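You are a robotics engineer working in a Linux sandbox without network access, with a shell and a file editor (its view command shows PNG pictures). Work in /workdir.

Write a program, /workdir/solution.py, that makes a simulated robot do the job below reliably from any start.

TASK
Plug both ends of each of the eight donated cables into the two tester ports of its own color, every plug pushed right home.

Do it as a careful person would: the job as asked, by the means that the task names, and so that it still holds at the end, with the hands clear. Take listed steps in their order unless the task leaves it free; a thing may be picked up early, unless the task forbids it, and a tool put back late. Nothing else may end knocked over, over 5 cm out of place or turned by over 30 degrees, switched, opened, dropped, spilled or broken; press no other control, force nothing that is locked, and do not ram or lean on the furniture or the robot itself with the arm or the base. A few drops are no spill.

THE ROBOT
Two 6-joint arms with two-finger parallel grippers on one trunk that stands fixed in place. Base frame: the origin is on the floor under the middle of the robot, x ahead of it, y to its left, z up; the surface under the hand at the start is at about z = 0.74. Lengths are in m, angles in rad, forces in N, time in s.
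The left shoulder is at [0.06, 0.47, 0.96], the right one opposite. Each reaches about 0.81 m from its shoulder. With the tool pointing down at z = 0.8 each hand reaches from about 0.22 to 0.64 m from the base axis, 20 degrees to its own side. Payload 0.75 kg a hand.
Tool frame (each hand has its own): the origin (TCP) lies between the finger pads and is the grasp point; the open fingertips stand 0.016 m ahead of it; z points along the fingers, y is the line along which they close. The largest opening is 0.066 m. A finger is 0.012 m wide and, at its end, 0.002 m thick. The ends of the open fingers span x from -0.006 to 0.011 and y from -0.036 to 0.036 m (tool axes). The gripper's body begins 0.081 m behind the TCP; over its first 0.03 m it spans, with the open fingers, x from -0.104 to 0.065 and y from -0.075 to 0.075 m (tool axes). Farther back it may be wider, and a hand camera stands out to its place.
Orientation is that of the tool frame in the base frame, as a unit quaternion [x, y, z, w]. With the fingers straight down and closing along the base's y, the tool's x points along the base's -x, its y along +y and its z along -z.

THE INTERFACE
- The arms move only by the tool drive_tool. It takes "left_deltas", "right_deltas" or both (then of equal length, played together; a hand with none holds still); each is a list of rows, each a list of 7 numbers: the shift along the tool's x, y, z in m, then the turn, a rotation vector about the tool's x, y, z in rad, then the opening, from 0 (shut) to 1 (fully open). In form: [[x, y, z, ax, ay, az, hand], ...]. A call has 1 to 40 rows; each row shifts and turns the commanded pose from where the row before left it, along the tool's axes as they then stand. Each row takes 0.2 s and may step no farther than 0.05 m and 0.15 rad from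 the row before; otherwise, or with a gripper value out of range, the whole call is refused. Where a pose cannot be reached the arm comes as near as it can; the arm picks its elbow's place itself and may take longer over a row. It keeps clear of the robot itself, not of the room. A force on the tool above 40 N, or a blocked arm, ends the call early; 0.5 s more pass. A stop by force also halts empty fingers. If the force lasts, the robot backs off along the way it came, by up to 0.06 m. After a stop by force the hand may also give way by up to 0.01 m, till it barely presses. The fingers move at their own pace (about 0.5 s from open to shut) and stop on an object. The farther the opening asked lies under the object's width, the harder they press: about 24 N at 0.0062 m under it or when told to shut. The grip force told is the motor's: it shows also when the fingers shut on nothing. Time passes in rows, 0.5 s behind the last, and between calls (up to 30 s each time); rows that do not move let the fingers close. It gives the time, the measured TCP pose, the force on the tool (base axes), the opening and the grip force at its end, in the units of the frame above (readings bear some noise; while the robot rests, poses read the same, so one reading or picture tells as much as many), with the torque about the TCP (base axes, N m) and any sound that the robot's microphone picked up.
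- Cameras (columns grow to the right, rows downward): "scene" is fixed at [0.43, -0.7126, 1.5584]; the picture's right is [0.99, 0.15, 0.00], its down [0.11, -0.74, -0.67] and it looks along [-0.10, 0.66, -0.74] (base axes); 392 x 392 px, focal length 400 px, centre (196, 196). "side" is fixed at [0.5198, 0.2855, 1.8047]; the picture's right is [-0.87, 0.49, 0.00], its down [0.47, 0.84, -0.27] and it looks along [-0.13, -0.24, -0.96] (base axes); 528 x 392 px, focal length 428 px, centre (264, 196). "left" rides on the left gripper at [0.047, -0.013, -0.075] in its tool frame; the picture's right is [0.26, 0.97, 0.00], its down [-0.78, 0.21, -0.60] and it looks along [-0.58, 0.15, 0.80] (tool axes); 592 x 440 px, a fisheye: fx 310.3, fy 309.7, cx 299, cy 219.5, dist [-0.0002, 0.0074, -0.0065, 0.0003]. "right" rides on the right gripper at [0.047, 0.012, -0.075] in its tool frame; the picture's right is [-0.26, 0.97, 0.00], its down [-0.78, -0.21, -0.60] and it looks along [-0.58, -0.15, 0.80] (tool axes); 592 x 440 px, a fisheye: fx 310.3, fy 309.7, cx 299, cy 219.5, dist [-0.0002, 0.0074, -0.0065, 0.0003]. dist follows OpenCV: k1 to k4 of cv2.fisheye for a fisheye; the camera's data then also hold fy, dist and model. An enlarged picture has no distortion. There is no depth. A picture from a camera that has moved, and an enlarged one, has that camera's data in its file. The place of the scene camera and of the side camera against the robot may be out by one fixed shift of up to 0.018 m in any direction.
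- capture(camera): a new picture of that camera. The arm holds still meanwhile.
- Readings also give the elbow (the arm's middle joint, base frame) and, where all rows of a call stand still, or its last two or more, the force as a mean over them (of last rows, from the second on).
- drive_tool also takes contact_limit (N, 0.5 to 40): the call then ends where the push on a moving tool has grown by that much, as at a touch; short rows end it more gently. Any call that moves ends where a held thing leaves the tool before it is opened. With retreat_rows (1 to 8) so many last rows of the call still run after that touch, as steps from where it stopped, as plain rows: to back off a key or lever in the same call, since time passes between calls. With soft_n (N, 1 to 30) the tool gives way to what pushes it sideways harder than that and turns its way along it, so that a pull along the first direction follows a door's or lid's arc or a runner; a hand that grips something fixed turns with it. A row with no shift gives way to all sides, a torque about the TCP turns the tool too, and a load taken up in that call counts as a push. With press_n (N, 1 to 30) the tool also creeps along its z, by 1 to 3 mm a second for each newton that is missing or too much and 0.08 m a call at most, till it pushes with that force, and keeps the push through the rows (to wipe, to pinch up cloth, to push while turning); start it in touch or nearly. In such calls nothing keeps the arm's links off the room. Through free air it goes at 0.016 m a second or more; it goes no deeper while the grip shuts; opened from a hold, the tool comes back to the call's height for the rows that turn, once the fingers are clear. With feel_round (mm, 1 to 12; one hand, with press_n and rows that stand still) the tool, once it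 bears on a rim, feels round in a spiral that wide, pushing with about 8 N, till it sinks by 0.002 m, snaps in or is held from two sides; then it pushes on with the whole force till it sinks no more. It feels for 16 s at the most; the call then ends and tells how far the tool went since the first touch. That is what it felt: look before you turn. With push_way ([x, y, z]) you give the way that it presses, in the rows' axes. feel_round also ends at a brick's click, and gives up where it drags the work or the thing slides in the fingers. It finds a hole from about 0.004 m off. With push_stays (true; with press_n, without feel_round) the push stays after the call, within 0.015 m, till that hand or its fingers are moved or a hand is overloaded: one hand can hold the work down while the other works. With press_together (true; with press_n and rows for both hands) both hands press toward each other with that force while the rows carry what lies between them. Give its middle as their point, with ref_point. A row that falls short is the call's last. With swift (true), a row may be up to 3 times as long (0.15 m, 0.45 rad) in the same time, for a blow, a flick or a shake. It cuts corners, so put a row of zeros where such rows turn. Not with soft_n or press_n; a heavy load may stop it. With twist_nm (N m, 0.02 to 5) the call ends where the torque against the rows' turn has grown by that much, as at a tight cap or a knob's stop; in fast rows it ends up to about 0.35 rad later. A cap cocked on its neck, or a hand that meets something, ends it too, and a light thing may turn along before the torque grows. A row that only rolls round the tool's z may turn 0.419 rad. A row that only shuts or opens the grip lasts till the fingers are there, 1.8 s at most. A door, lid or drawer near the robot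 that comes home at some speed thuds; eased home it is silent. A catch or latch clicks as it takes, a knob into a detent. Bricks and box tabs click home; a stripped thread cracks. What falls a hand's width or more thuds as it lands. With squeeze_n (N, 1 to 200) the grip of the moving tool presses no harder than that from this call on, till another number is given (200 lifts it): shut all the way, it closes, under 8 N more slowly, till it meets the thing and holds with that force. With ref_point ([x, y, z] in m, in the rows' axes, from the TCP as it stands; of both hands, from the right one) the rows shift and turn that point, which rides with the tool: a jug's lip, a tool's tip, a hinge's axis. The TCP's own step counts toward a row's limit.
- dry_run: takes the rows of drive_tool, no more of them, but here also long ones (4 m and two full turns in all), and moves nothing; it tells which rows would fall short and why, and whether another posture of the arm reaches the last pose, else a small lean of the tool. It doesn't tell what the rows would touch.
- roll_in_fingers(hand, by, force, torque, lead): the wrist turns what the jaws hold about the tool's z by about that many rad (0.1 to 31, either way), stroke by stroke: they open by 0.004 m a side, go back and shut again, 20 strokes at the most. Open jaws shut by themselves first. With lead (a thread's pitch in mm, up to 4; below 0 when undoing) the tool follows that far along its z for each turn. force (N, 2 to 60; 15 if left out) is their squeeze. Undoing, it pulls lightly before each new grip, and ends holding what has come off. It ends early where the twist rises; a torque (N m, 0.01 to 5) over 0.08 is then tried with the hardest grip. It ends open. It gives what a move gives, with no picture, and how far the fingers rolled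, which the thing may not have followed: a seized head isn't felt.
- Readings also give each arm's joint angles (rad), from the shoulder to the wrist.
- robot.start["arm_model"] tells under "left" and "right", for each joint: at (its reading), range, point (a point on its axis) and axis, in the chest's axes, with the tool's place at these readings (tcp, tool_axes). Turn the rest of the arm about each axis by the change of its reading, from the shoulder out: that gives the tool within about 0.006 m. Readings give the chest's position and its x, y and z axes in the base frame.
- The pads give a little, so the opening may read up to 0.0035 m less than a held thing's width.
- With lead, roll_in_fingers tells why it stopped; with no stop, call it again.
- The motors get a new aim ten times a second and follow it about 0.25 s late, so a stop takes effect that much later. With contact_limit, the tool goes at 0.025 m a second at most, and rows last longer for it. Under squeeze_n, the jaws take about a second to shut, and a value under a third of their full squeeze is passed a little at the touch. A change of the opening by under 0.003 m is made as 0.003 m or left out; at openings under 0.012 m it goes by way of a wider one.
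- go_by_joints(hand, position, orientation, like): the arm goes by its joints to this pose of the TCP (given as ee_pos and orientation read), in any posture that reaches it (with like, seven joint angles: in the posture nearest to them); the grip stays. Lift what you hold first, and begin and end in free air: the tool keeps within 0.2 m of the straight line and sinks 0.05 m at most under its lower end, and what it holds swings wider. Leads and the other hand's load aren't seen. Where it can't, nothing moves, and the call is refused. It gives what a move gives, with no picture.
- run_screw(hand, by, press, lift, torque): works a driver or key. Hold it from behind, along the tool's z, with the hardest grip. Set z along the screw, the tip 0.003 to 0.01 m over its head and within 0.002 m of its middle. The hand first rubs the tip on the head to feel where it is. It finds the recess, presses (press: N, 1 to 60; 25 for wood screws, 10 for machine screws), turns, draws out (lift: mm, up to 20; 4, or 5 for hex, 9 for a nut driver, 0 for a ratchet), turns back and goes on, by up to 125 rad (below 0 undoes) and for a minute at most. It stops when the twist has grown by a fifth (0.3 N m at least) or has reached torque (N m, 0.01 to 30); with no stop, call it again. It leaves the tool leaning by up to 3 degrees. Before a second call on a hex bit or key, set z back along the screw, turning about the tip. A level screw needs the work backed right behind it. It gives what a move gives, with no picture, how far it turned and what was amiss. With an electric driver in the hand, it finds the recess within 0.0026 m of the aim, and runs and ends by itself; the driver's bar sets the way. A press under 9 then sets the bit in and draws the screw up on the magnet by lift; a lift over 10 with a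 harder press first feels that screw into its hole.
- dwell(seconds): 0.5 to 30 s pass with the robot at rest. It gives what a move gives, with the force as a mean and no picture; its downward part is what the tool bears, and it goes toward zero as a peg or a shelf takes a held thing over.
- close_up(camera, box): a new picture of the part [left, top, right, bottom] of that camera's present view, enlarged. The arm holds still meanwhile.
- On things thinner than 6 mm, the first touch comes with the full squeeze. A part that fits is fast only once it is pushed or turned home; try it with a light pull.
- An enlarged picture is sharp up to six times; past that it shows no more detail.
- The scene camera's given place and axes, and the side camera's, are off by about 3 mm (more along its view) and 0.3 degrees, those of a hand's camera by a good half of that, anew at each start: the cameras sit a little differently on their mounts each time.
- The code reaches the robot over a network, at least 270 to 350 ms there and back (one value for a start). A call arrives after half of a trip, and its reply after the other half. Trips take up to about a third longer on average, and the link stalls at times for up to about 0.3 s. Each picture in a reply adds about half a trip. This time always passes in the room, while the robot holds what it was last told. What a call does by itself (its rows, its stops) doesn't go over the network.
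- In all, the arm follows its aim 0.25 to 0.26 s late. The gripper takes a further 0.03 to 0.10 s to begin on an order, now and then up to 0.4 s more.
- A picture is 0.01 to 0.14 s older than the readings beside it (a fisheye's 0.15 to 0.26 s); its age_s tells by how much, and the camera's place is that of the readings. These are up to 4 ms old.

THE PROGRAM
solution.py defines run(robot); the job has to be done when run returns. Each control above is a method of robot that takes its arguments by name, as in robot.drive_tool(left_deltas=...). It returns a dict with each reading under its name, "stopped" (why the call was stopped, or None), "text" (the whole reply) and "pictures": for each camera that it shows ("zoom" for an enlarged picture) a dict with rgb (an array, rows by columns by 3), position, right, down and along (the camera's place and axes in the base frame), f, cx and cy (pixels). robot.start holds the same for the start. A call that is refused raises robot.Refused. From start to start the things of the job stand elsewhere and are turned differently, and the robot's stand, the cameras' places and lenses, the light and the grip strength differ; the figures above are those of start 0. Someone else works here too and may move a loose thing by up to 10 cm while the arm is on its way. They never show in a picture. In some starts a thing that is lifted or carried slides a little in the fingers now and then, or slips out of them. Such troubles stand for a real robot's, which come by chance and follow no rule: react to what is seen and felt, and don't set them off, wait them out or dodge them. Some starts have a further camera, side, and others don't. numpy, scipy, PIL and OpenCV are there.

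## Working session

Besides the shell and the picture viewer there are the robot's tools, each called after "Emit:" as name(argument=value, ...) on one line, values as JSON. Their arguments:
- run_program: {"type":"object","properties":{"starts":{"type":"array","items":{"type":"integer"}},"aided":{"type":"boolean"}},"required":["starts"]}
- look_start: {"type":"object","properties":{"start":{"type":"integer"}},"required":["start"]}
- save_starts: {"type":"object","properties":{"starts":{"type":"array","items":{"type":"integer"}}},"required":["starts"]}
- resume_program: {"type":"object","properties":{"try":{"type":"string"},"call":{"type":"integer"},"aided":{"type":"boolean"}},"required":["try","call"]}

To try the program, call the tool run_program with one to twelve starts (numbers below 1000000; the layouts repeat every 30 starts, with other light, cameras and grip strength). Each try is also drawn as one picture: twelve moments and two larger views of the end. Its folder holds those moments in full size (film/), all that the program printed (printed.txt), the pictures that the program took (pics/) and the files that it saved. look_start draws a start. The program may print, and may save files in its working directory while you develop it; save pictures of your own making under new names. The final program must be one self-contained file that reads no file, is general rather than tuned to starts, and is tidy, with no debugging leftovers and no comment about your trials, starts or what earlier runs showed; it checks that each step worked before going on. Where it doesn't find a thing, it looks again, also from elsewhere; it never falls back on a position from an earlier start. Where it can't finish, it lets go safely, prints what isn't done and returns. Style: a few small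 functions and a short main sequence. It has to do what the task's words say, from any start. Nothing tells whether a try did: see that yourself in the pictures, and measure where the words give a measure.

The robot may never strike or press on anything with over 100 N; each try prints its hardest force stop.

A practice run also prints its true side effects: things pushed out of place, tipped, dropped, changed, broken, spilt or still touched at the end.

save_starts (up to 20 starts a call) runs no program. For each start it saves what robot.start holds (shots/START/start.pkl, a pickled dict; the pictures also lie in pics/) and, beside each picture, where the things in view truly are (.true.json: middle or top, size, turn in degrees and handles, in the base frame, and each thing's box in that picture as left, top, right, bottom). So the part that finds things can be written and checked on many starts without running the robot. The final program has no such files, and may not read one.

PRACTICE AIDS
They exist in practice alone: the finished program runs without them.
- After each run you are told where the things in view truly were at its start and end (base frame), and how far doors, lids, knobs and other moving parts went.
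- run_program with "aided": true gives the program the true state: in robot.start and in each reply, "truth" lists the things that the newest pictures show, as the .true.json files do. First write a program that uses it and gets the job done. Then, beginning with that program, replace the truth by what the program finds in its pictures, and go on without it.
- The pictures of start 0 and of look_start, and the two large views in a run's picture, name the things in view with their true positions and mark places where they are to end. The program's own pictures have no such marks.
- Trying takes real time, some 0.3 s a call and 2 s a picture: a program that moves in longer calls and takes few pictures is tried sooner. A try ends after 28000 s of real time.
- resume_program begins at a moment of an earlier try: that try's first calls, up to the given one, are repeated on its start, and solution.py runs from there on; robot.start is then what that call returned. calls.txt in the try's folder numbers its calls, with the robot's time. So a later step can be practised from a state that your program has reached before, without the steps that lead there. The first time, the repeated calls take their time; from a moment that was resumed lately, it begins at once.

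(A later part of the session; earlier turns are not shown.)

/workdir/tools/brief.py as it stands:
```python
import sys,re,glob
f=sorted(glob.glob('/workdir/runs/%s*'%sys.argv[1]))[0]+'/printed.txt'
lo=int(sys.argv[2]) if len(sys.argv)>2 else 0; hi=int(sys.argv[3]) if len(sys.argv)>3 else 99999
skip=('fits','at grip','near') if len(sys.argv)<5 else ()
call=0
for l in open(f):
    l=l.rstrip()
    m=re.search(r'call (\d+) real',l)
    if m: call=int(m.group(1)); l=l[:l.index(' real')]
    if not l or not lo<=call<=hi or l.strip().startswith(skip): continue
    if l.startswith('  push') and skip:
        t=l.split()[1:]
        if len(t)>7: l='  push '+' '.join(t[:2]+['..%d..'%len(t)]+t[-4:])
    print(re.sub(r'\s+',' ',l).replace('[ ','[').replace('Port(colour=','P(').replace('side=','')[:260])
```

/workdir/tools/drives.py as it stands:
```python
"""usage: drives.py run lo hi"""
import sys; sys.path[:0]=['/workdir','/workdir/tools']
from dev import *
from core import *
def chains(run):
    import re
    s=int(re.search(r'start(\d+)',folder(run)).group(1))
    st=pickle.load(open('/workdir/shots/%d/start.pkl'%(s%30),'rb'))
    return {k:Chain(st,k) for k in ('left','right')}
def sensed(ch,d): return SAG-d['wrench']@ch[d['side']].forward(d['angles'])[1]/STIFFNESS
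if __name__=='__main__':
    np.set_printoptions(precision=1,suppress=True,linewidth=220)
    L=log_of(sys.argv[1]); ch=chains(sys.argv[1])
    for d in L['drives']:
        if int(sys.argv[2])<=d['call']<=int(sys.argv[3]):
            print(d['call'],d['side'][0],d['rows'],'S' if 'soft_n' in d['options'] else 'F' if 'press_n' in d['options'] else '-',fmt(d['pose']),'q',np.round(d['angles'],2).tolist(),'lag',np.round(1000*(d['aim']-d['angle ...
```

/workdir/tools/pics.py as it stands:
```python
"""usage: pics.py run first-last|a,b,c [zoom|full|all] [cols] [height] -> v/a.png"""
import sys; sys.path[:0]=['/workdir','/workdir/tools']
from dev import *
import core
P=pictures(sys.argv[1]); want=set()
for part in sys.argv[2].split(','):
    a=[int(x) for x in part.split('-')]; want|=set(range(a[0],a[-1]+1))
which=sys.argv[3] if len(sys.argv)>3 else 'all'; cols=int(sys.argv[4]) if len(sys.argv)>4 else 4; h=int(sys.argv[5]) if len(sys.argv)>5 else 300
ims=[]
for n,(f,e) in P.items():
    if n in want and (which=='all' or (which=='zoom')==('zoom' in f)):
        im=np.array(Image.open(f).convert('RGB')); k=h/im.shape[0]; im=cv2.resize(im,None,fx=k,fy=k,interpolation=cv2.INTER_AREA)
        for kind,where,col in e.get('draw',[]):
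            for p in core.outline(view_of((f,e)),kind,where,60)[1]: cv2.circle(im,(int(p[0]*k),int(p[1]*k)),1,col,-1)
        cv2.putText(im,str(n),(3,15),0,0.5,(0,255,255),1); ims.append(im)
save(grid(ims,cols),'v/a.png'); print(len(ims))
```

View /workdir/v/over0.png

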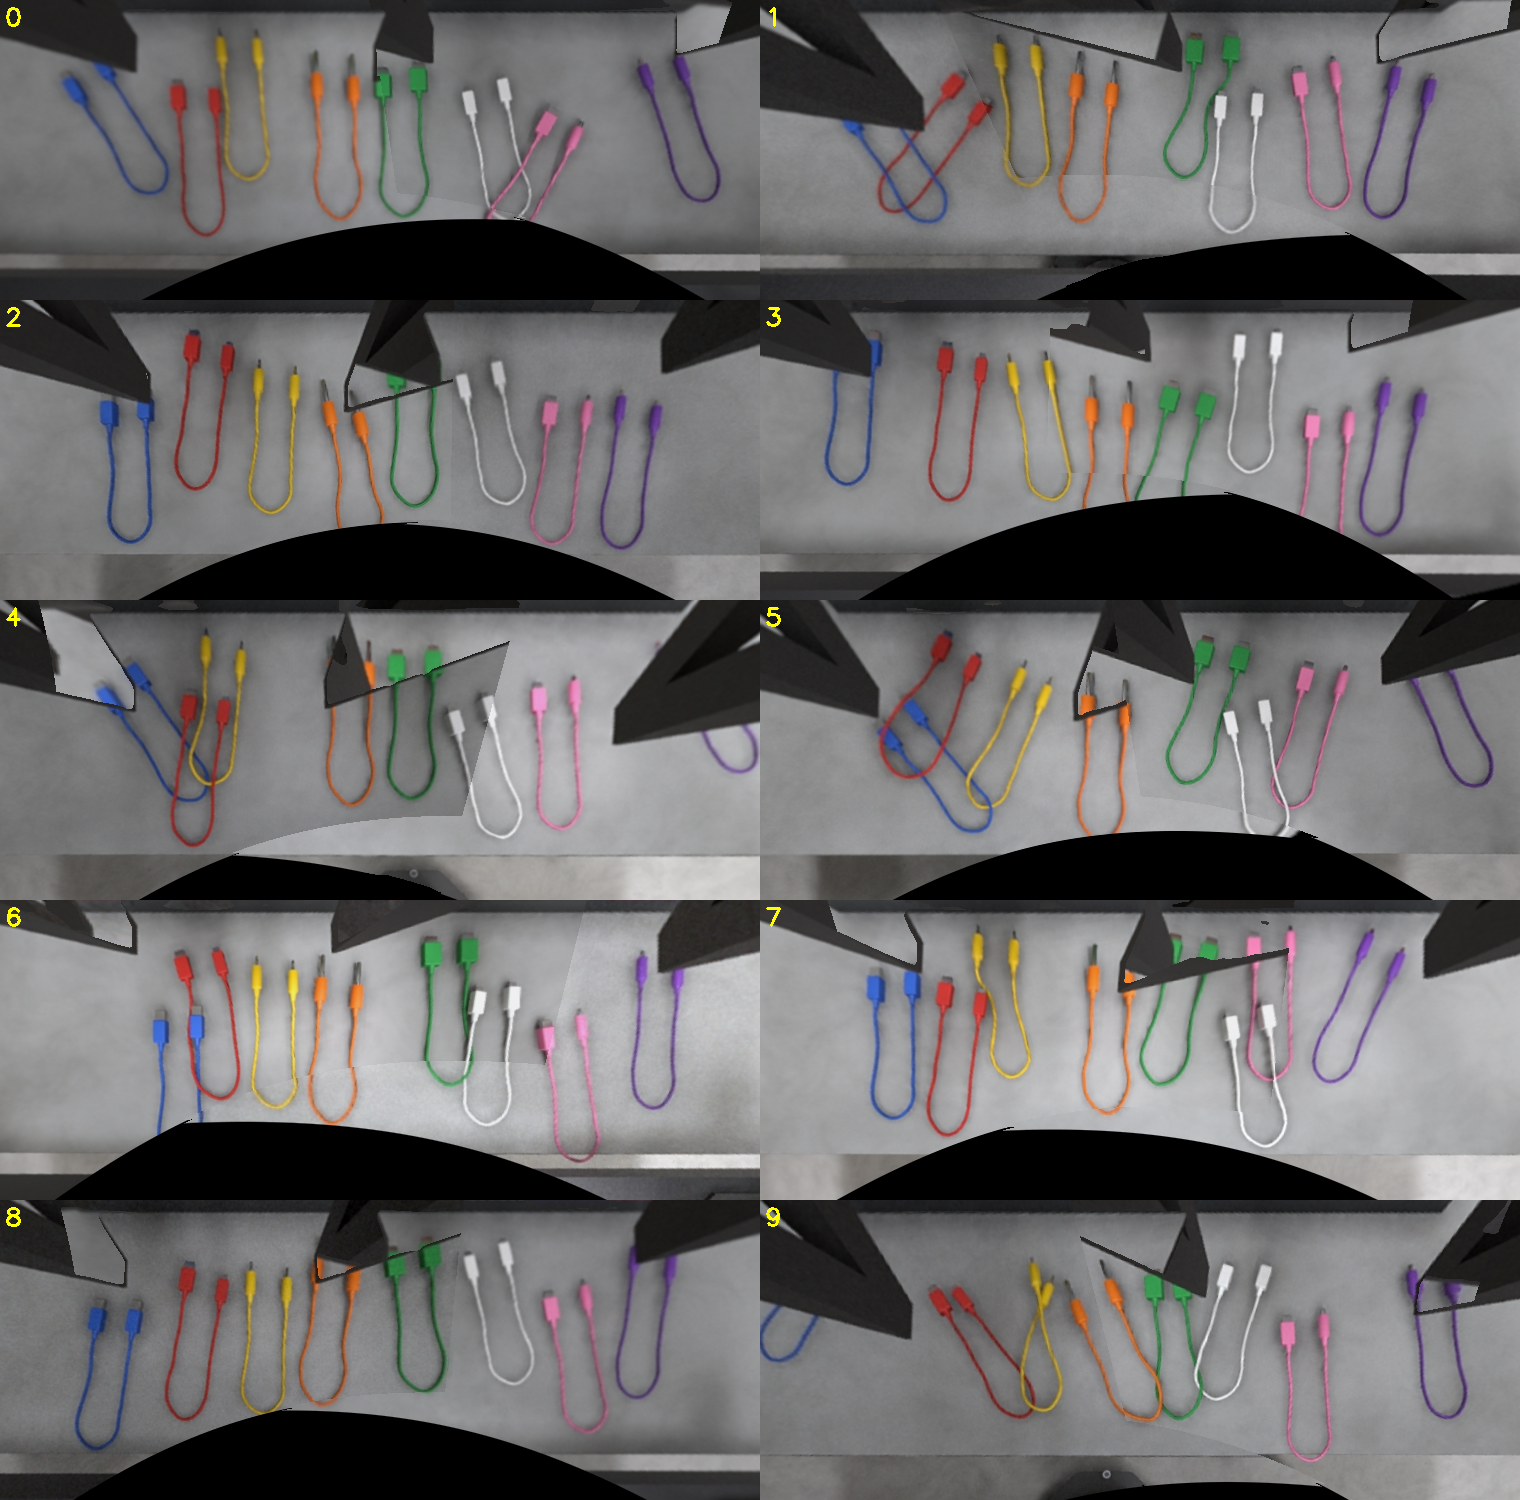

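View /workdir/v/over1.png

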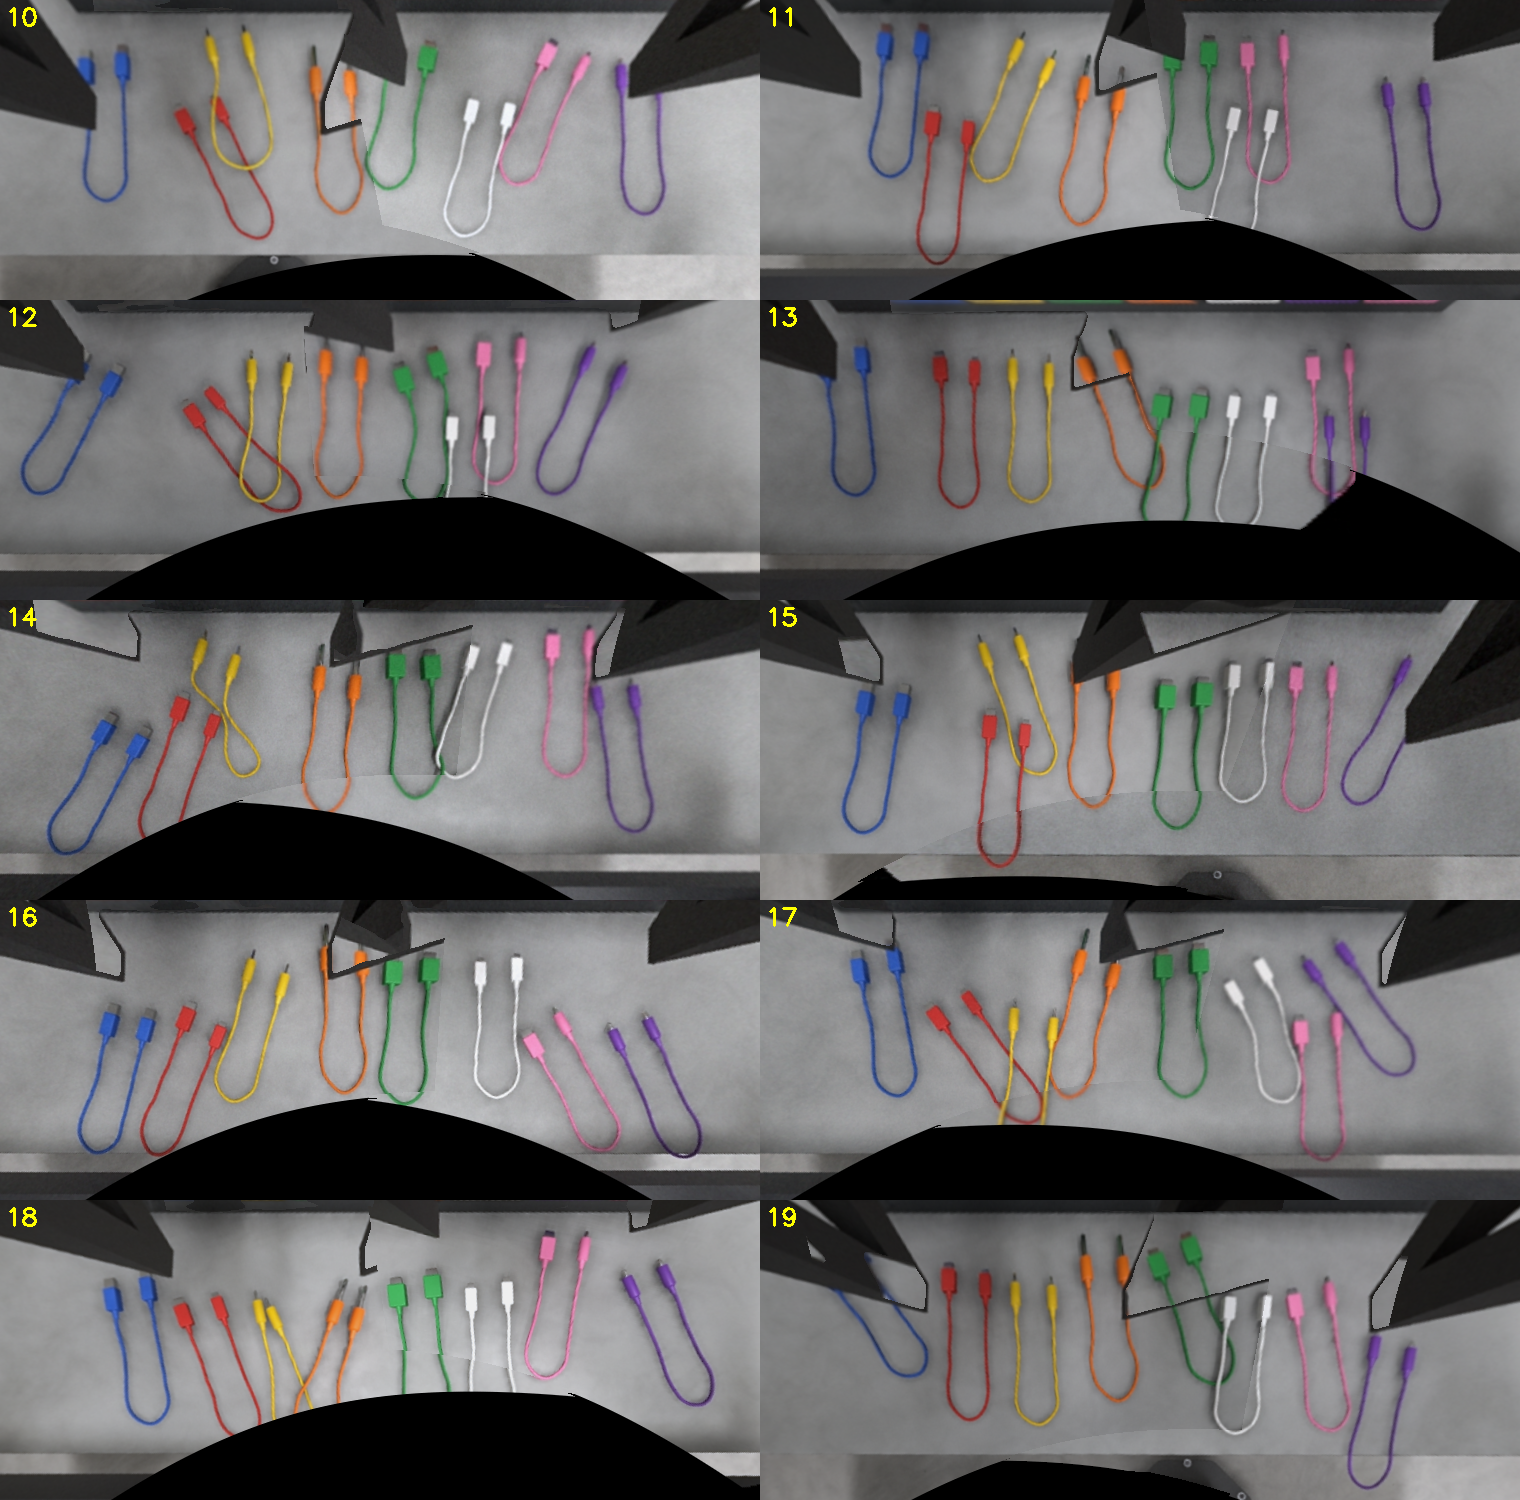

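View /workdir/v/over2.png

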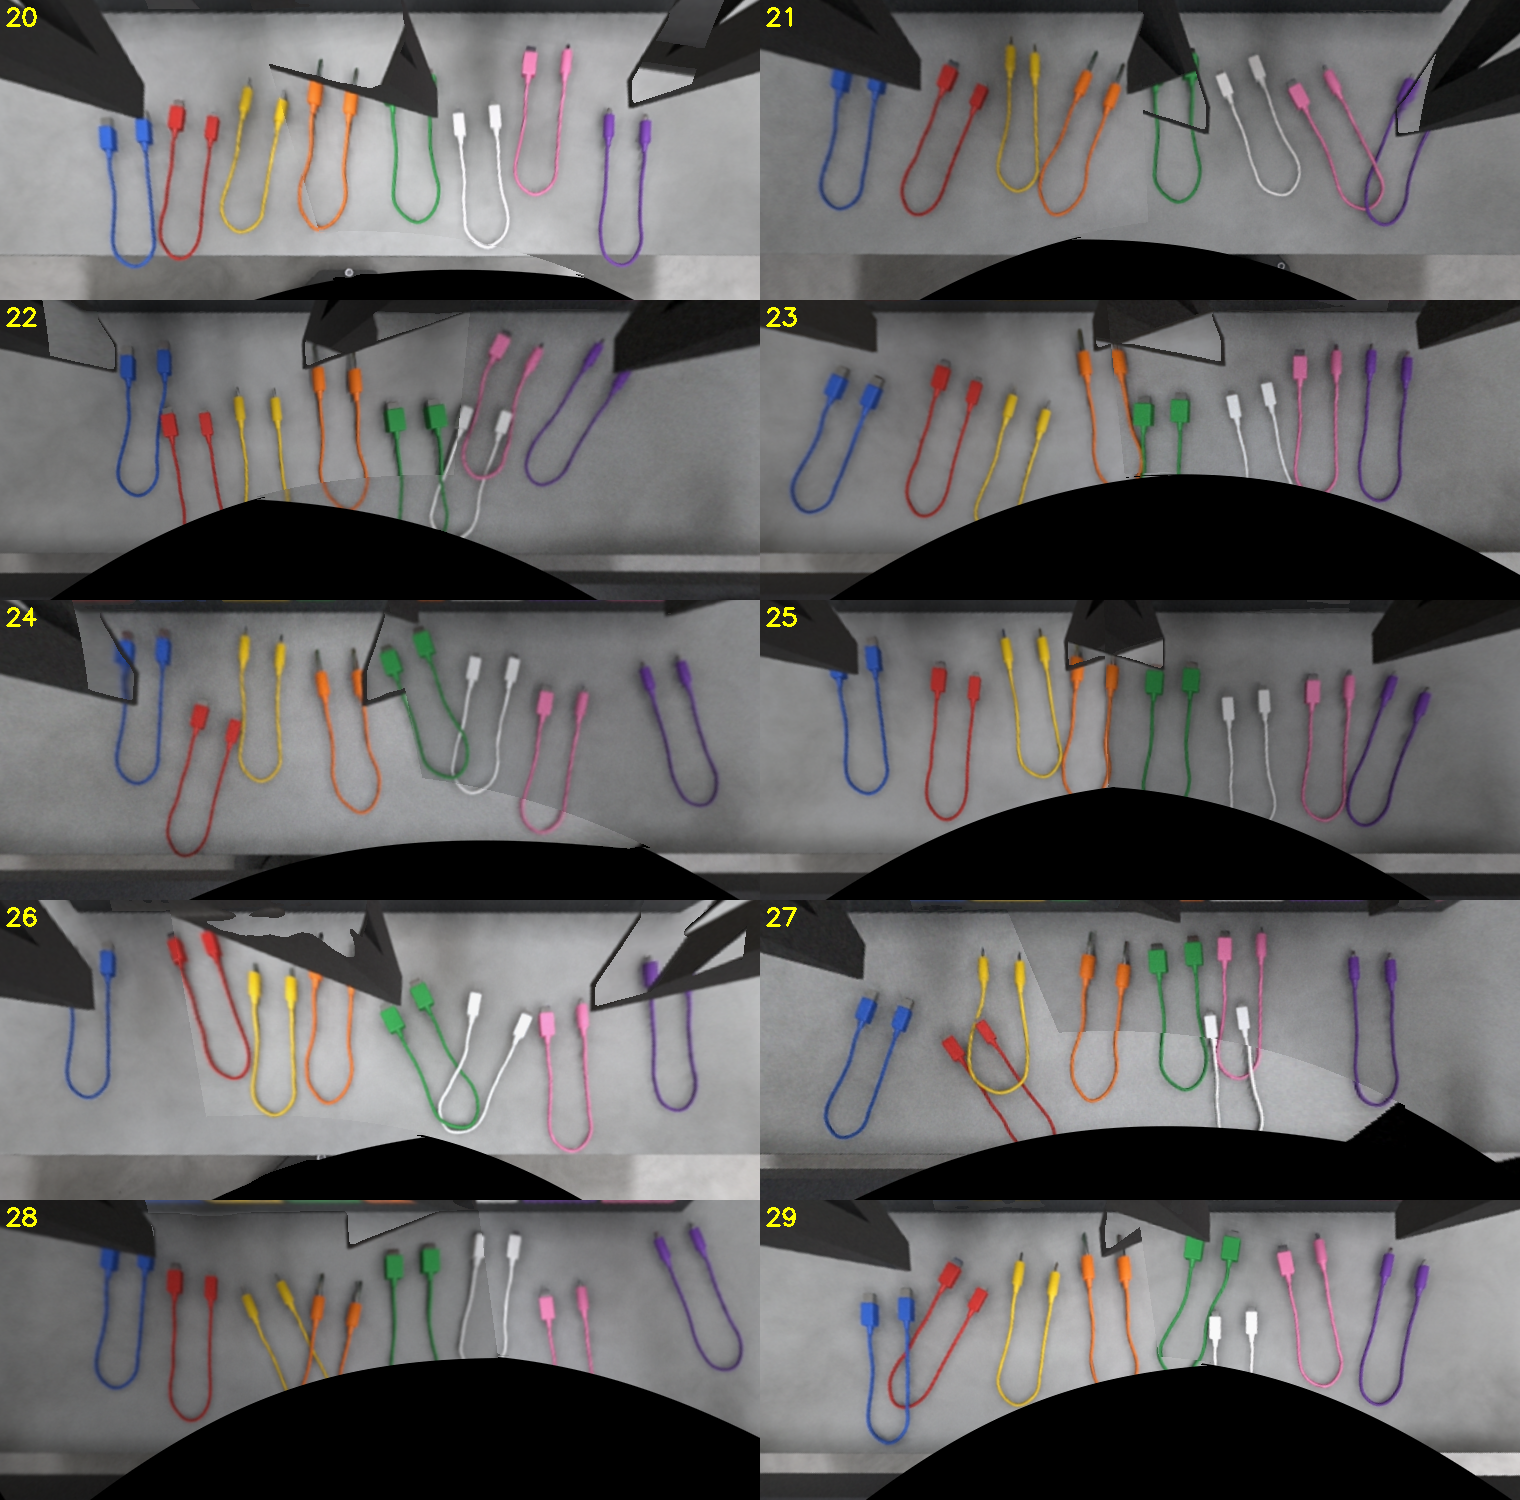

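```bash
cd /workdir && python3 tools/brief.py 027_start31 955 1200 | grep -v -e measure| cut -c1-170 | head -70; python3 tools/pics.py 027_start31 187-194 all 3 400
```

```text
orange t=1526 call 959
 port 1 [-9.7 -0.3 0.4 0. 0.1 0.8] share 0.29
 port -1 [0.4 0. 0.3 0. 0. 0.5] share 0.28
 askew [-9.2 -0.2 -0.2 -0.3 -0.6 0.8] [20.8 0.4 0.2] share 0.23
 missed by 8 968
 press width 5.3 tilt 45 [1.4 -1.2 -0.7 0.1 0.4 -0.1]
orange t=1578 call 987
 port 1 [-9.2 0.7 0.4 -0. 0.1 -1.5] share 0.30
 port -1 [0.4 0.2 0.3 0. 0.1 0.2] share 0.28
 askew [-8.7 0.8 -0.3 0.2 0.9 -2. ] [21.3 -0.8 -1. ] share 0.26
 press width 5.1 tilt 45 [1.8 -2.8 -0.9 0.2 0. -0.1]
orange t=1629 call 1014
 port 1 [-7.7 0.4 0.5 -0. 0.1 -0.6] share 0.31
 port -1 [0.3 0.2 0.3 0. 0.1 0.3] share 0.28
 askew [-7. 0.5 -0.3 -0.4 0.1 0. ] [23. 0.5 -0.4] share 0.27
 press width 5.1 tilt 45 [1.7 -1.5 -0.1 0.4 0.2 0.2]
orange t=1679 call 1040
 port 1 [-7.2 0.4 0.5 -0. 0.1 -0.8] share 0.31
 port -1 [0.4 0.1 0.3 0. 0. 0.3] share 0.28
red t=1687 call 1044
 port 1 [-0.5 0.1 -0. 0. 0. 0.3] share 0.29
 port -1 [-1. 0.1 -0.1 -0. -0. -0.2] share 0.28
blue t=1695 call 1048
 port 1 [0.1 0.4 -0. 0. -0. -0.8] share 0.28
 port -1 [-0.6 0.2 -0.2 -0. -0. 0.1] share 0.30
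yellow t=1698 call 1051
 port 1 [0.3 0.4 0.3 -0. 0. -0.9] share 0.25
 port -1 [0.8 0.2 0.3 0. 0.1 -1.3] share 0.27
pink t=1701 call 1054
 missed by 9 1056
 port 1 [0.2 0.4 0.1 -0. 0. -0.7] share 0.29
 port -1 [-1.2 0.4 0.3 0. 0.1 -1.1] share 0.28
purple t=1707 call 1058
 port 1 [-0.5 -0. 0.3 0. 0.1 -0.6] share 0.28
 port -1 [-0.3 0.1 0.2 -0. 0. -0.1] share 0.28
white t=1710 call 1061
 port 1 [0. 0.5 0.1 -0. 0. -1.8] share 0.30
 port -1 [0.2 0.4 -0.1 -0. -0. -0.5] share 0.23
green t=1713 call 1064
 port 1 [-0.4 0.4 -0.1 -0. -0. -0.1] share 0.32
 port -1 [0.4 0.5 -0.2 -0. -0. -0.1] share 0.39
orange t=1722 call 1068
 port 1 [-7.2 0.4 0.4 -0. 0.1 -0.7] share 0.30
 port -1 [0.2 -0.1 0.3 0. 0.1 -0.9] share 0.28
 askew [-7.3 0.6 -0. 0.1 3.5 -0.1] [22.7 0.4 -2.7] share 0.26
 press width 4.8 tilt 45 [2.3 -1.1 -0.2 0.3 0.3 0. ]
orange t=1777 call 1097
 missed by 8 1099
 port 1 [-5.4 0.3 0.4 -0. 0.1 -0.5] share 0.31
 port -1 [0.4 0.2 0.2 0. 0. 0.2] share 0.28
 askew [-5.4 0.3 0.3 -0.1 0.5 -0.9] [24.6 -0.3 -0.1] share 0.24
 press width 5.1 tilt 45 [2.2 -1.8 -0.2 0.2 -0.1 0.3]
orange t=1829 call 1125
 port 1 [-3.7 0.3 0.4 -0. 0.1 -0.6] share 0.31
 port -1 [0.3 0.1 0.3 0. 0. 0.5] share 0.28
 askew [-3.7 0.3 0.1 0.4 1.8 -1.1] [26.2 -0.6 -1.3] share 0.23
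 press width 5.1 tilt 45 [2.3 -2. -0.8 0.3 0.3 -0.1]
 push 24.0,-1.7,-0.5@0/10 24.1,-1.8,-0.5@2/10 ..13.. 25.8,-1.3,-0.9@19/19 26.3,-1.0,-0.6@19/19 27.5,-1.0,-0.4@21/24 SNAP
orange t=1886 call 1153
 port 1 [-0.4 0.5 0.5 -0. 0.1 -1.6] share 0.29
 port -1 [0.6 0.2 0.3 -0. 0. 0. ] share 0.28
red t=1895 call 1157
 port 1 [-0.5 0. -0. 0. -0. 0.7] share 0.30
 port -1 [-0.9 0. -0.1 -0. -0. -0.2] share 0.28
blue t=1903 call 1161
 port 1 [0. 0.4 -0. 0. -0. 1.4] share 0.30
 port -1 [-0.5 -0. -0.2 -0. -0. 0.7] share 0.30
yellow t=1906 call 1164
 port 1 [0.3 0.5 0.2 0. 0. -1.2] share 0.24
 port -1 [0.6 0.5 0.3 0. 0.1 -0.7] share 0.27
4
```

View /workdir/v/a.png

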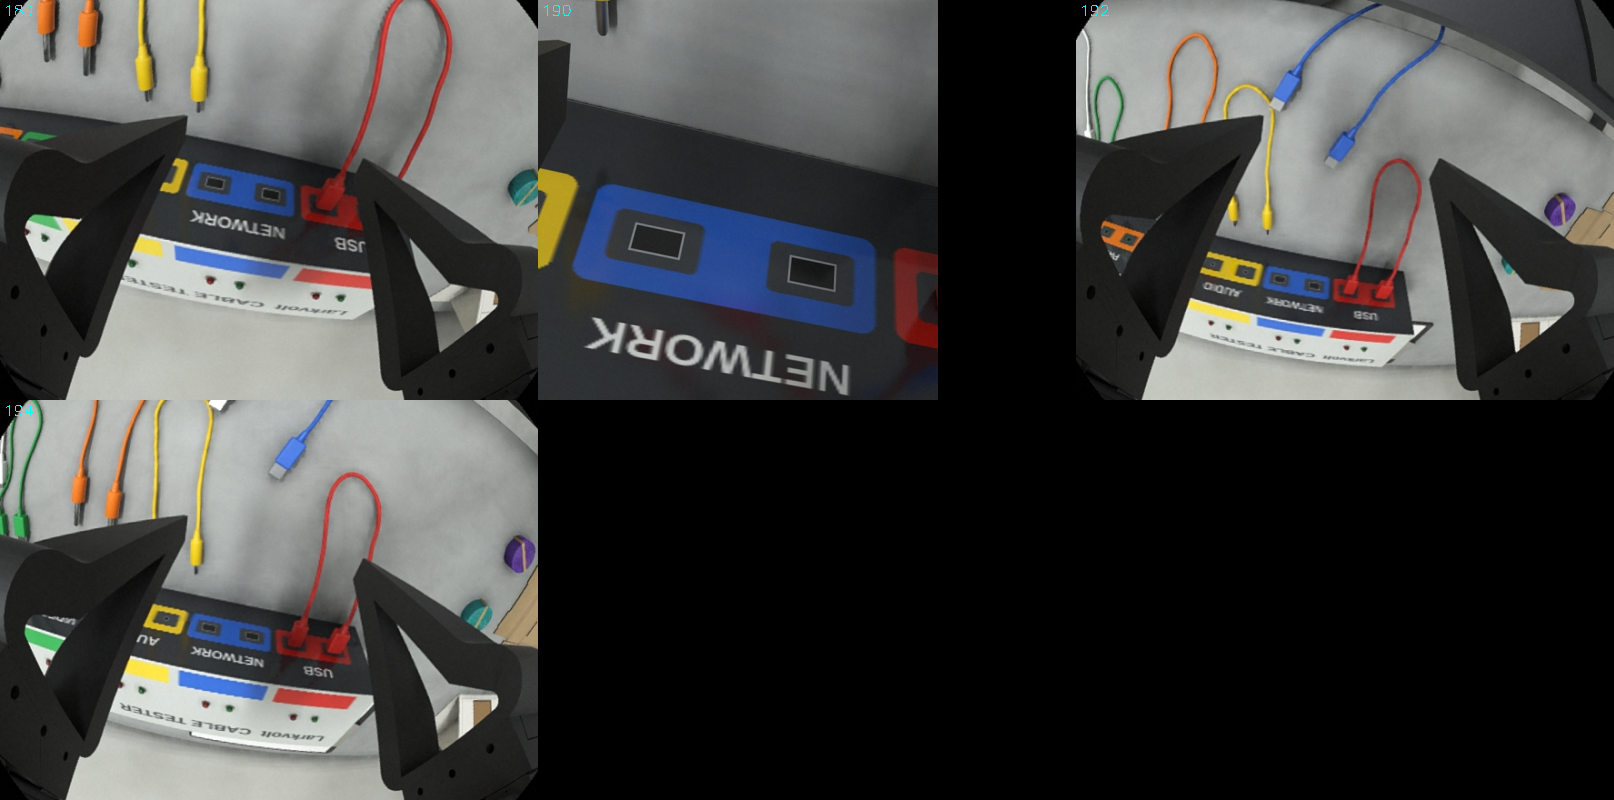

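```bash
cd /workdir && for s in 31 34 35 36 37 39 40 41 42 43 44 45; do echo == $s; python3 tools/brief.py 027_start$s 0 9999 full > /tmp/b.txt; awk '/^[a-z]+ t=/{c=$1} c=="orange"' runs/027_start$s/printed.txt | grep -e '^  push' -e 'insert' -e 'press width' -e askew| python3 -c "
import sys,re
last=''
for l in sys.stdin:
    l=re.sub(r'\s+',' ',l.strip())
    if l.startswith('push'):
        t=l.split()[1:]
        print('  ',last[:70],'|',' '.join(re.sub(r',.*@','@',x) for x in t[-13:])); last=''
    elif l.startswith('insert'): last=l.replace('insert Port(colour=4, side=','').replace('effort','e')
    elif l.startswith('askew'): last='  press '+l.split('[')[2].split()[0]
    else: last+=' '+' '.join(l.split()[2:5])
"; done
```

```text
== 31
   -1) right e 32 tilt 45 roll 0 | 16.9@6/18 17.1@8/18 17.8@10/15 18.2@11/18 18.8@12/24 19.3@14/24 19.5@15/23 23.1@17/21 25.2@14/21 26.4@13/23 28.3@14/23 30.0@13/22 SNAP
   1) left e 34 tilt 25 roll -24 | 18.7@8/26 18.7@9/28 18.9@12/25 19.1@14/26 19.8@16/28 20.2@17/34 20.8@18/33 21.7@20/31 23.1@21/35 25.0@21/32 26.4@20/36 27.6@20/37 no
     press 26.2 5.1 tilt 45 | 24.0@0/10 24.1@2/10 24.1@4/7 24.1@6/10 24.2@8/10 24.3@11/11 24.4@13/15 24.4@15/16 24.5@17/17 25.8@19/19 26.3@19/19 27.5@21/24 SNAP
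== 34
   -1) right e 31 tilt 45 roll 0 | 16.9@10/19 17.4@12/18 18.3@14/25 18.5@15/26 18.9@17/23 19.2@18/27 19.7@20/24 19.9@22/28 20.2@23/34 24.6@25/25 28.2@21/27 30.3@18/29 SNAP
   1) right e 35 tilt 25 roll 24 | 14.5@2/18 15.2@5/16 17.6@6/17 17.7@5/22 18.8@7/15 19.4@7/20 20.1@9/26 21.7@10/25 23.4@10/25 25.3@9/20 27.1@9/23 30.0@8/20 SNAP
== 35
   -1) right e 31 tilt 45 roll 0 | 17.8@8/14 18.2@9/16 19.1@11/20 19.3@12/22 19.9@14/21 20.2@15/22 21.3@17/21 22.1@18/26 23.1@19/23 26.6@19/22 28.4@16/22 29.8@16/24 SNAP
== 36
     press 26.1 5.1 tilt 25 | 26.5@2/17 26.5@4/17 26.6@6/15 26.6@8/20 26.7@10/21 26.7@13/21 26.8@15/22 27.2@17/25 27.4@19/29 28.9@21/28 28.9@21/33 29.0@23/37 no
     press 27.7 5.1 tilt 25 | 28.3@6/11 27.9@8/12 27.9@11/15 28.0@13/21 28.0@16/18 28.0@18/24 28.1@20/24 29.4@22/23 29.4@22/26 29.5@25/33 29.5@27/31 29.6@28/35 no
     press 26.5 5.1 tilt 25 | 26.3@4/17 26.3@6/15 26.3@9/18 26.4@11/23 26.5@13/21 26.7@15/20 26.8@17/24 28.2@19/24 28.3@19/30 28.4@21/30 28.6@23/35 28.8@25/37 no
     press 27.3 5.1 tilt 25 | 28.1@6/11 28.1@8/10 28.1@11/13 28.2@13/14 28.3@15/16 29.5@17/20 29.6@17/25 29.6@20/25 29.6@22/31 29.7@24/33 29.8@26/35 29.9@28/33 no
     press 26.9 5.1 tilt 25 | 27.7@6/13 27.8@8/18 27.8@10/19 27.8@12/20 27.9@15/23 27.9@17/23 28.1@19/22 28.2@21/29 29.2@23/30 29.2@24/32 29.3@26/33 29.4@28/40 no
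== 37
   -1) right e 31 tilt 45 roll 0 | 17.0@4/15 17.3@5/13 18.5@7/13 18.9@7/18 19.3@9/18 19.8@11/18 21.3@12/17 24.1@12/19 26.2@10/17 27.1@9/18 28.3@10/19 29.6@11/19 SNAP
== 39
   -1) right e 34 tilt 45 roll 12 | 17.9@2/16 18.0@3/16 18.2@5/22 18.6@7/16 18.7@9/20 18.9@11/26 19.2@13/21 22.4@15/21 23.9@12/18 25.5@12/22 27.1@12/22 28.4@12/22 SNAP
   1) left e 38 tilt 29 roll -24 | 16.0@3/18 17.5@5/13 17.6@5/19 17.9@7/19 18.5@9/19 19.3@10/26 20.2@11/24 20.5@12/25 23.1@14/22 26.3@12/22 28.5@10/23 29.9@9/22 SNAP
== 40
   -1) right e 28 tilt 25 roll 0 | 15.3@6/18 16.9@7/21 16.9@7/25 17.1@9/21 17.1@11/23 17.2@13/28 19.2@15/23 19.4@15/32 20.0@17/36 20.3@18/36 27.6@20/22 30.2@11/26 SNAP
== 41
   -1) right e 31 tilt 14 roll 12 | 15.2@1/13 17.4@1/14 18.1@0/15 18.4@1/16 19.3@3/17 19.8@4/15 20.2@6/15 20.4@7/20 20.7@9/22 21.2@11/15 25.9@12/21 29.6@8/20 SNAP
   1) right e 31 tilt 29 roll 12 | 17.9@5/19 18.1@7/17 18.9@9/18 19.1@10/21 19.2@12/21 19.2@14/28 25.2@17/17 28.2@10/20 28.8@8/24 28.9@9/24 29.1@11/22 29.8@13/21 SNAP
== 42
   -1) right e 29 tilt 25 roll 12 | 20.5@9/25 21.0@12/25 22.9@13/21 23.0@13/25 23.7@15/30 24.8@16/28 25.3@16/31 26.5@18/31 27.8@18/32 28.4@19/31 29.7@20/31 32.3@20/31 no
     press 23.7 5.1 tilt 40 | 22.0@2/11 22.2@4/9 22.4@6/13 22.5@8/14 22.6@10/15 22.7@12/16 22.7@14/20 22.9@16/22 23.8@18/23 24.3@19/23 26.5@21/23 28.4@20/25 SNAP
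     press 25.5 5.0 tilt 45 | 24.1@0/5 24.2@2/4 24.2@4/8 24.4@6/8 24.5@8/9 24.5@10/12 24.6@12/13 24.7@14/14 24.8@17/18 no
     press 27.3 5.1 tilt 45 | 25.4@0/12 25.5@2/9 25.6@4/9 25.7@6/11 25.7@8/10 25.6@10/12 25.6@13/17 25.8@15/15 25.9@17/18 27.4@19/19 28.0@19/20 28.5@20/21 SNAP
== 43
   -1) right e 28 tilt 29 roll 0 | 17.4@4/14 17.5@5/16 17.8@7/15 18.0@8/18 18.2@10/19 19.0@12/17 19.1@13/21 19.8@15/26 20.1@17/24 25.3@18/20 28.0@13/22 29.8@11/20 SNAP
   1) right e 29 tilt 29 roll 0 | 17.5@4/12 18.3@6/13 18.6@7/17 18.7@9/22 18.9@11/19 19.2@13/19 19.4@14/22 22.1@16/18 23.8@15/22 25.5@14/21 27.0@14/20 27.7@14/22 SNAP
== 44
   -1) right e 29 tilt 14 roll 12 | 13.0@11/25 13.2@13/24 20.1@15/25 20.7@7/25 20.7@8/25 21.0@11/31 21.1@13/28 23.4@15/23 23.5@13/32 24.2@16/32 24.6@17/36 25.0@18/37 no
     press 20.3 5.2 tilt 25 | 20.3@4/12 20.4@6/17 20.4@8/18 20.4@10/16 20.4@13/20 20.4@15/22 20.5@17/24 20.6@19/27 20.7@21/33 20.6@23/34 20.9@26/31 21.1@28/36 no
     press 27. 5.2 tilt 25 | 26.8@2/15 26.7@4/17 26.9@7/20 26.8@9/18 27.0@11/20 27.1@13/20 27.2@15/25 27.2@17/25 27.2@19/28 27.4@22/32 27.5@24/34 30.7@26/31 SNAP
   1) right e 30 tilt 25 roll 12 | 19.0@10/13 20.0@3/20 20.2@4/23 20.3@6/19 20.4@8/19 20.5@10/26 20.5@12/27 21.5@15/26 21.9@15/26 22.1@17/31 29.9@19/21 32.7@10/26 SNAP
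== 45
     press 24.8 5.3 tilt 45 | 23.0@0/13 23.0@2/16 23.0@4/12 23.1@6/15 23.1@8/16 23.2@11/16 23.4@13/20 23.5@15/21 23.6@17/21 26.8@19/18 27.3@16/26 28.4@18/24 SNAP
   1) left e 38 tilt 29 roll -24 | 17.2@2/15 17.8@3/18 18.6@4/16 18.7@5/20 19.1@7/16 19.3@9/19 19.4@11/28 20.2@13/27 20.5@14/24 25.1@16/16 27.6@11/25 30.1@10/24 SNAP
```

```bash
cd /workdir && python3 tools/drives.py 027_start31 968 987 | cut -c1-330 | sed 's/ q \[[^]]*\]//'; python3 tools/brief.py 027_start36 820 892 | cut -c1-150 | head -30
```

```text
968 l 5 - [ -57.5  -17.7   50.  -164.7   43.6 -169. ] lag [ 2 -2 -7 -6 -9  7] sensed [ 17  -2  -8  -4 -26   3] F [-4.  9.  4.] w23.5 
969 l 6 S [ -49.7  -20.6   51.9 -163.6   43.4 -168.4] lag [ -5   0 -10   1  -1  -6] sensed [  8  -5 -11 -10 -24  -3] F [-7. 10.  3.] w23.5 
970 l 6 S [ -48.1  -21.1   56.7 -163.7   44.  -168.6] lag [-4 -2 -9  5 -5 -4] sensed [ 16  -3 -10  -6 -29   0] F [-5. 10.  4.] w23.5 
971 l 6 S [ -48.4  -22.8   59.  -163.    43.8 -168.3] lag [-4  1 -9  6 -2 -2] sensed [  2  -4  -7  -6 -17  -2] F [-5.  6.  3.] w23.5 
972 l 3 - [ -50.2  -23.    56.7 -163.2   43.3 -168.2] lag [-6 -2 -6 -8 -3  5] sensed [  1  -4  -5  -5 -13  -3] F [-4.  5.  2.] w5.3 
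973 l 2 S [ -50.3  -23.2   56.7 -163.1   43.5 -168.1] lag [-7 -2 -3 -3 -2  1] sensed [ -1   1  -3  -2 -11   3] F [-4.  5.  4.] w5.3 
974 l 2 S [ -50.3  -23.1   56.6 -163.1   43.5 -168.1] lag [-9 -5  2 -8 -4  4] sensed [ -2   0  -2  -2 -10  -1] F [-4.  4.  4.] w5.3 
975 l 4 S [ -50.3  -23.    56.1 -163.2   43.8 -168.4] lag [-22  -8  -1  -2   0   0] sensed [-25  -2   4   1   8   0] F [-2. -3.  1.] w5.3 
976 l 4 S [ -50.2  -22.7   55.7 -163.3   43.6 -168.4] lag [-34 -11   1 -11   1   5] sensed [-29  -6  -4  -7   4  -1] F [-6.  1.  1.] w5.1 
977 l 4 S [ -50.1  -22.6   55.6 -163.3   43.6 -168.2] lag [-46 -14   1 -15   1   5] sensed [-46  -6   1  -6  20  -2] F [-4. -4. -0.] w5.1 
978 l 4 S [ -50.1  -22.5   55.6 -163.3   43.6 -168.4] lag [-57 -15  -1 -17   4   6] sensed [-60 -10  -2 -11  20  -5] F [-7. -4. -2.] w5.1 
979 l 4 S [ -50.1  -22.4   55.5 -163.3   43.6 -168.2] lag [-70 -18  -2 -21   5   4] sensed [-68 -10  -2 -11  23   0] F [-8. -4. -1.] w5.1 
980 l 4 S [ -50.1  -22.5   55.5 -163.3   43.8 -168.3] lag [-83 -20  -4 -19   7   1] sensed [-88 -12  -7 -18  26  -3] F [-12.  -3.  -1.] w5.1 
981 l 4 S [ -50.1  -22.4   55.5 -163.3   43.8 -168.3] lag [-95 -21  -7 -20   9  -1] sensed [-103  -11   -5  -18   32   -5] F [-13.  -6.  -2.] w5.1 
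982 l 4 S [ -50.   -22.4   55.5 -163.3   43.8 -168.5] lag [-107  -23   -9  -21   12    0] sensed [-111  -12   -7  -21   32   -2] F [-15.  -4.  -1.] w5.1 
983 l 4 S [ -50.   -22.3   55.5 -163.3   43.8 -168.5] lag [-119  -24  -12  -22   14   -1] sensed [-123  -14   -8  -21   36    1] F [-16.  -6.  -2.] w5.1 
984 l 4 S [ -49.7  -22.2   55.6 -163.4   43.8 -168.4] lag [-131  -26  -11  -28   13    1] sensed [-133  -19  -11  -29   40   -8] F [-18.  -6.  -4.] w5.1 
985 l 4 S [ -49.6  -21.4   56.2 -163.5   43.9 -168.5] lag [0 0 0 0 0 0] sensed [ 17  -8  -7  -5 -13  -1] F [-2.  6.  1.] w5.1 stopped in row 3 (left hand): the arm was blocked;
986 l 3 - [ -49.8  -21.4   55.9 -163.4   43.6 -168.3] lag [ 0  0  2 -9 -1  4] sensed [  5  -7  -5  -3 -10   1] F [-2.  4.  1.] w18.0 
987 l 5 - [ -63.   -18.9  102.4 -162.8   43.6 -167.7] lag [  1 -15  -3   3   6  -7] sensed [ -7 -13   3   1  18  -1] F [ 4. -6. -4.] w18.0 
orange t=1385 call 863
 port 1 [0. 0. 0. 0. 0. 0.] share 0.00
 port -1 [-2.7 0.3 0.3 -0. 0. -0.5] share 0.29
 askew [-1.8 0.1 -0.4 0.3 -1. 0.3] [28.2 0.3 0.3] share 0.29
 press width 5.1 tilt 25 [0.2 -0.4 0.8 0.2 0. -0. ]
orange t=1428 call 892
 survey 2 ora(-197 68 97)
 inspect large jack [-197.8 65.5 7.4 0. -0. 98.8] share 0.93
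 insert P(4, 1) right effort 29 tilt 45 roll 0
 width 13.6 of 14.7 along -2.0 gaps [12. 12.]
 measure [-0.6 0.8 0.8 0. -0.4 -0. ] share 0.44
 missed by 203 907
 SETBACK the arm fell short
 missed by 163 909
 recover the arm fell short
 missed by 71 910
 recover the arm fell short
 missed by 74 912
 recover the arm fell short
```

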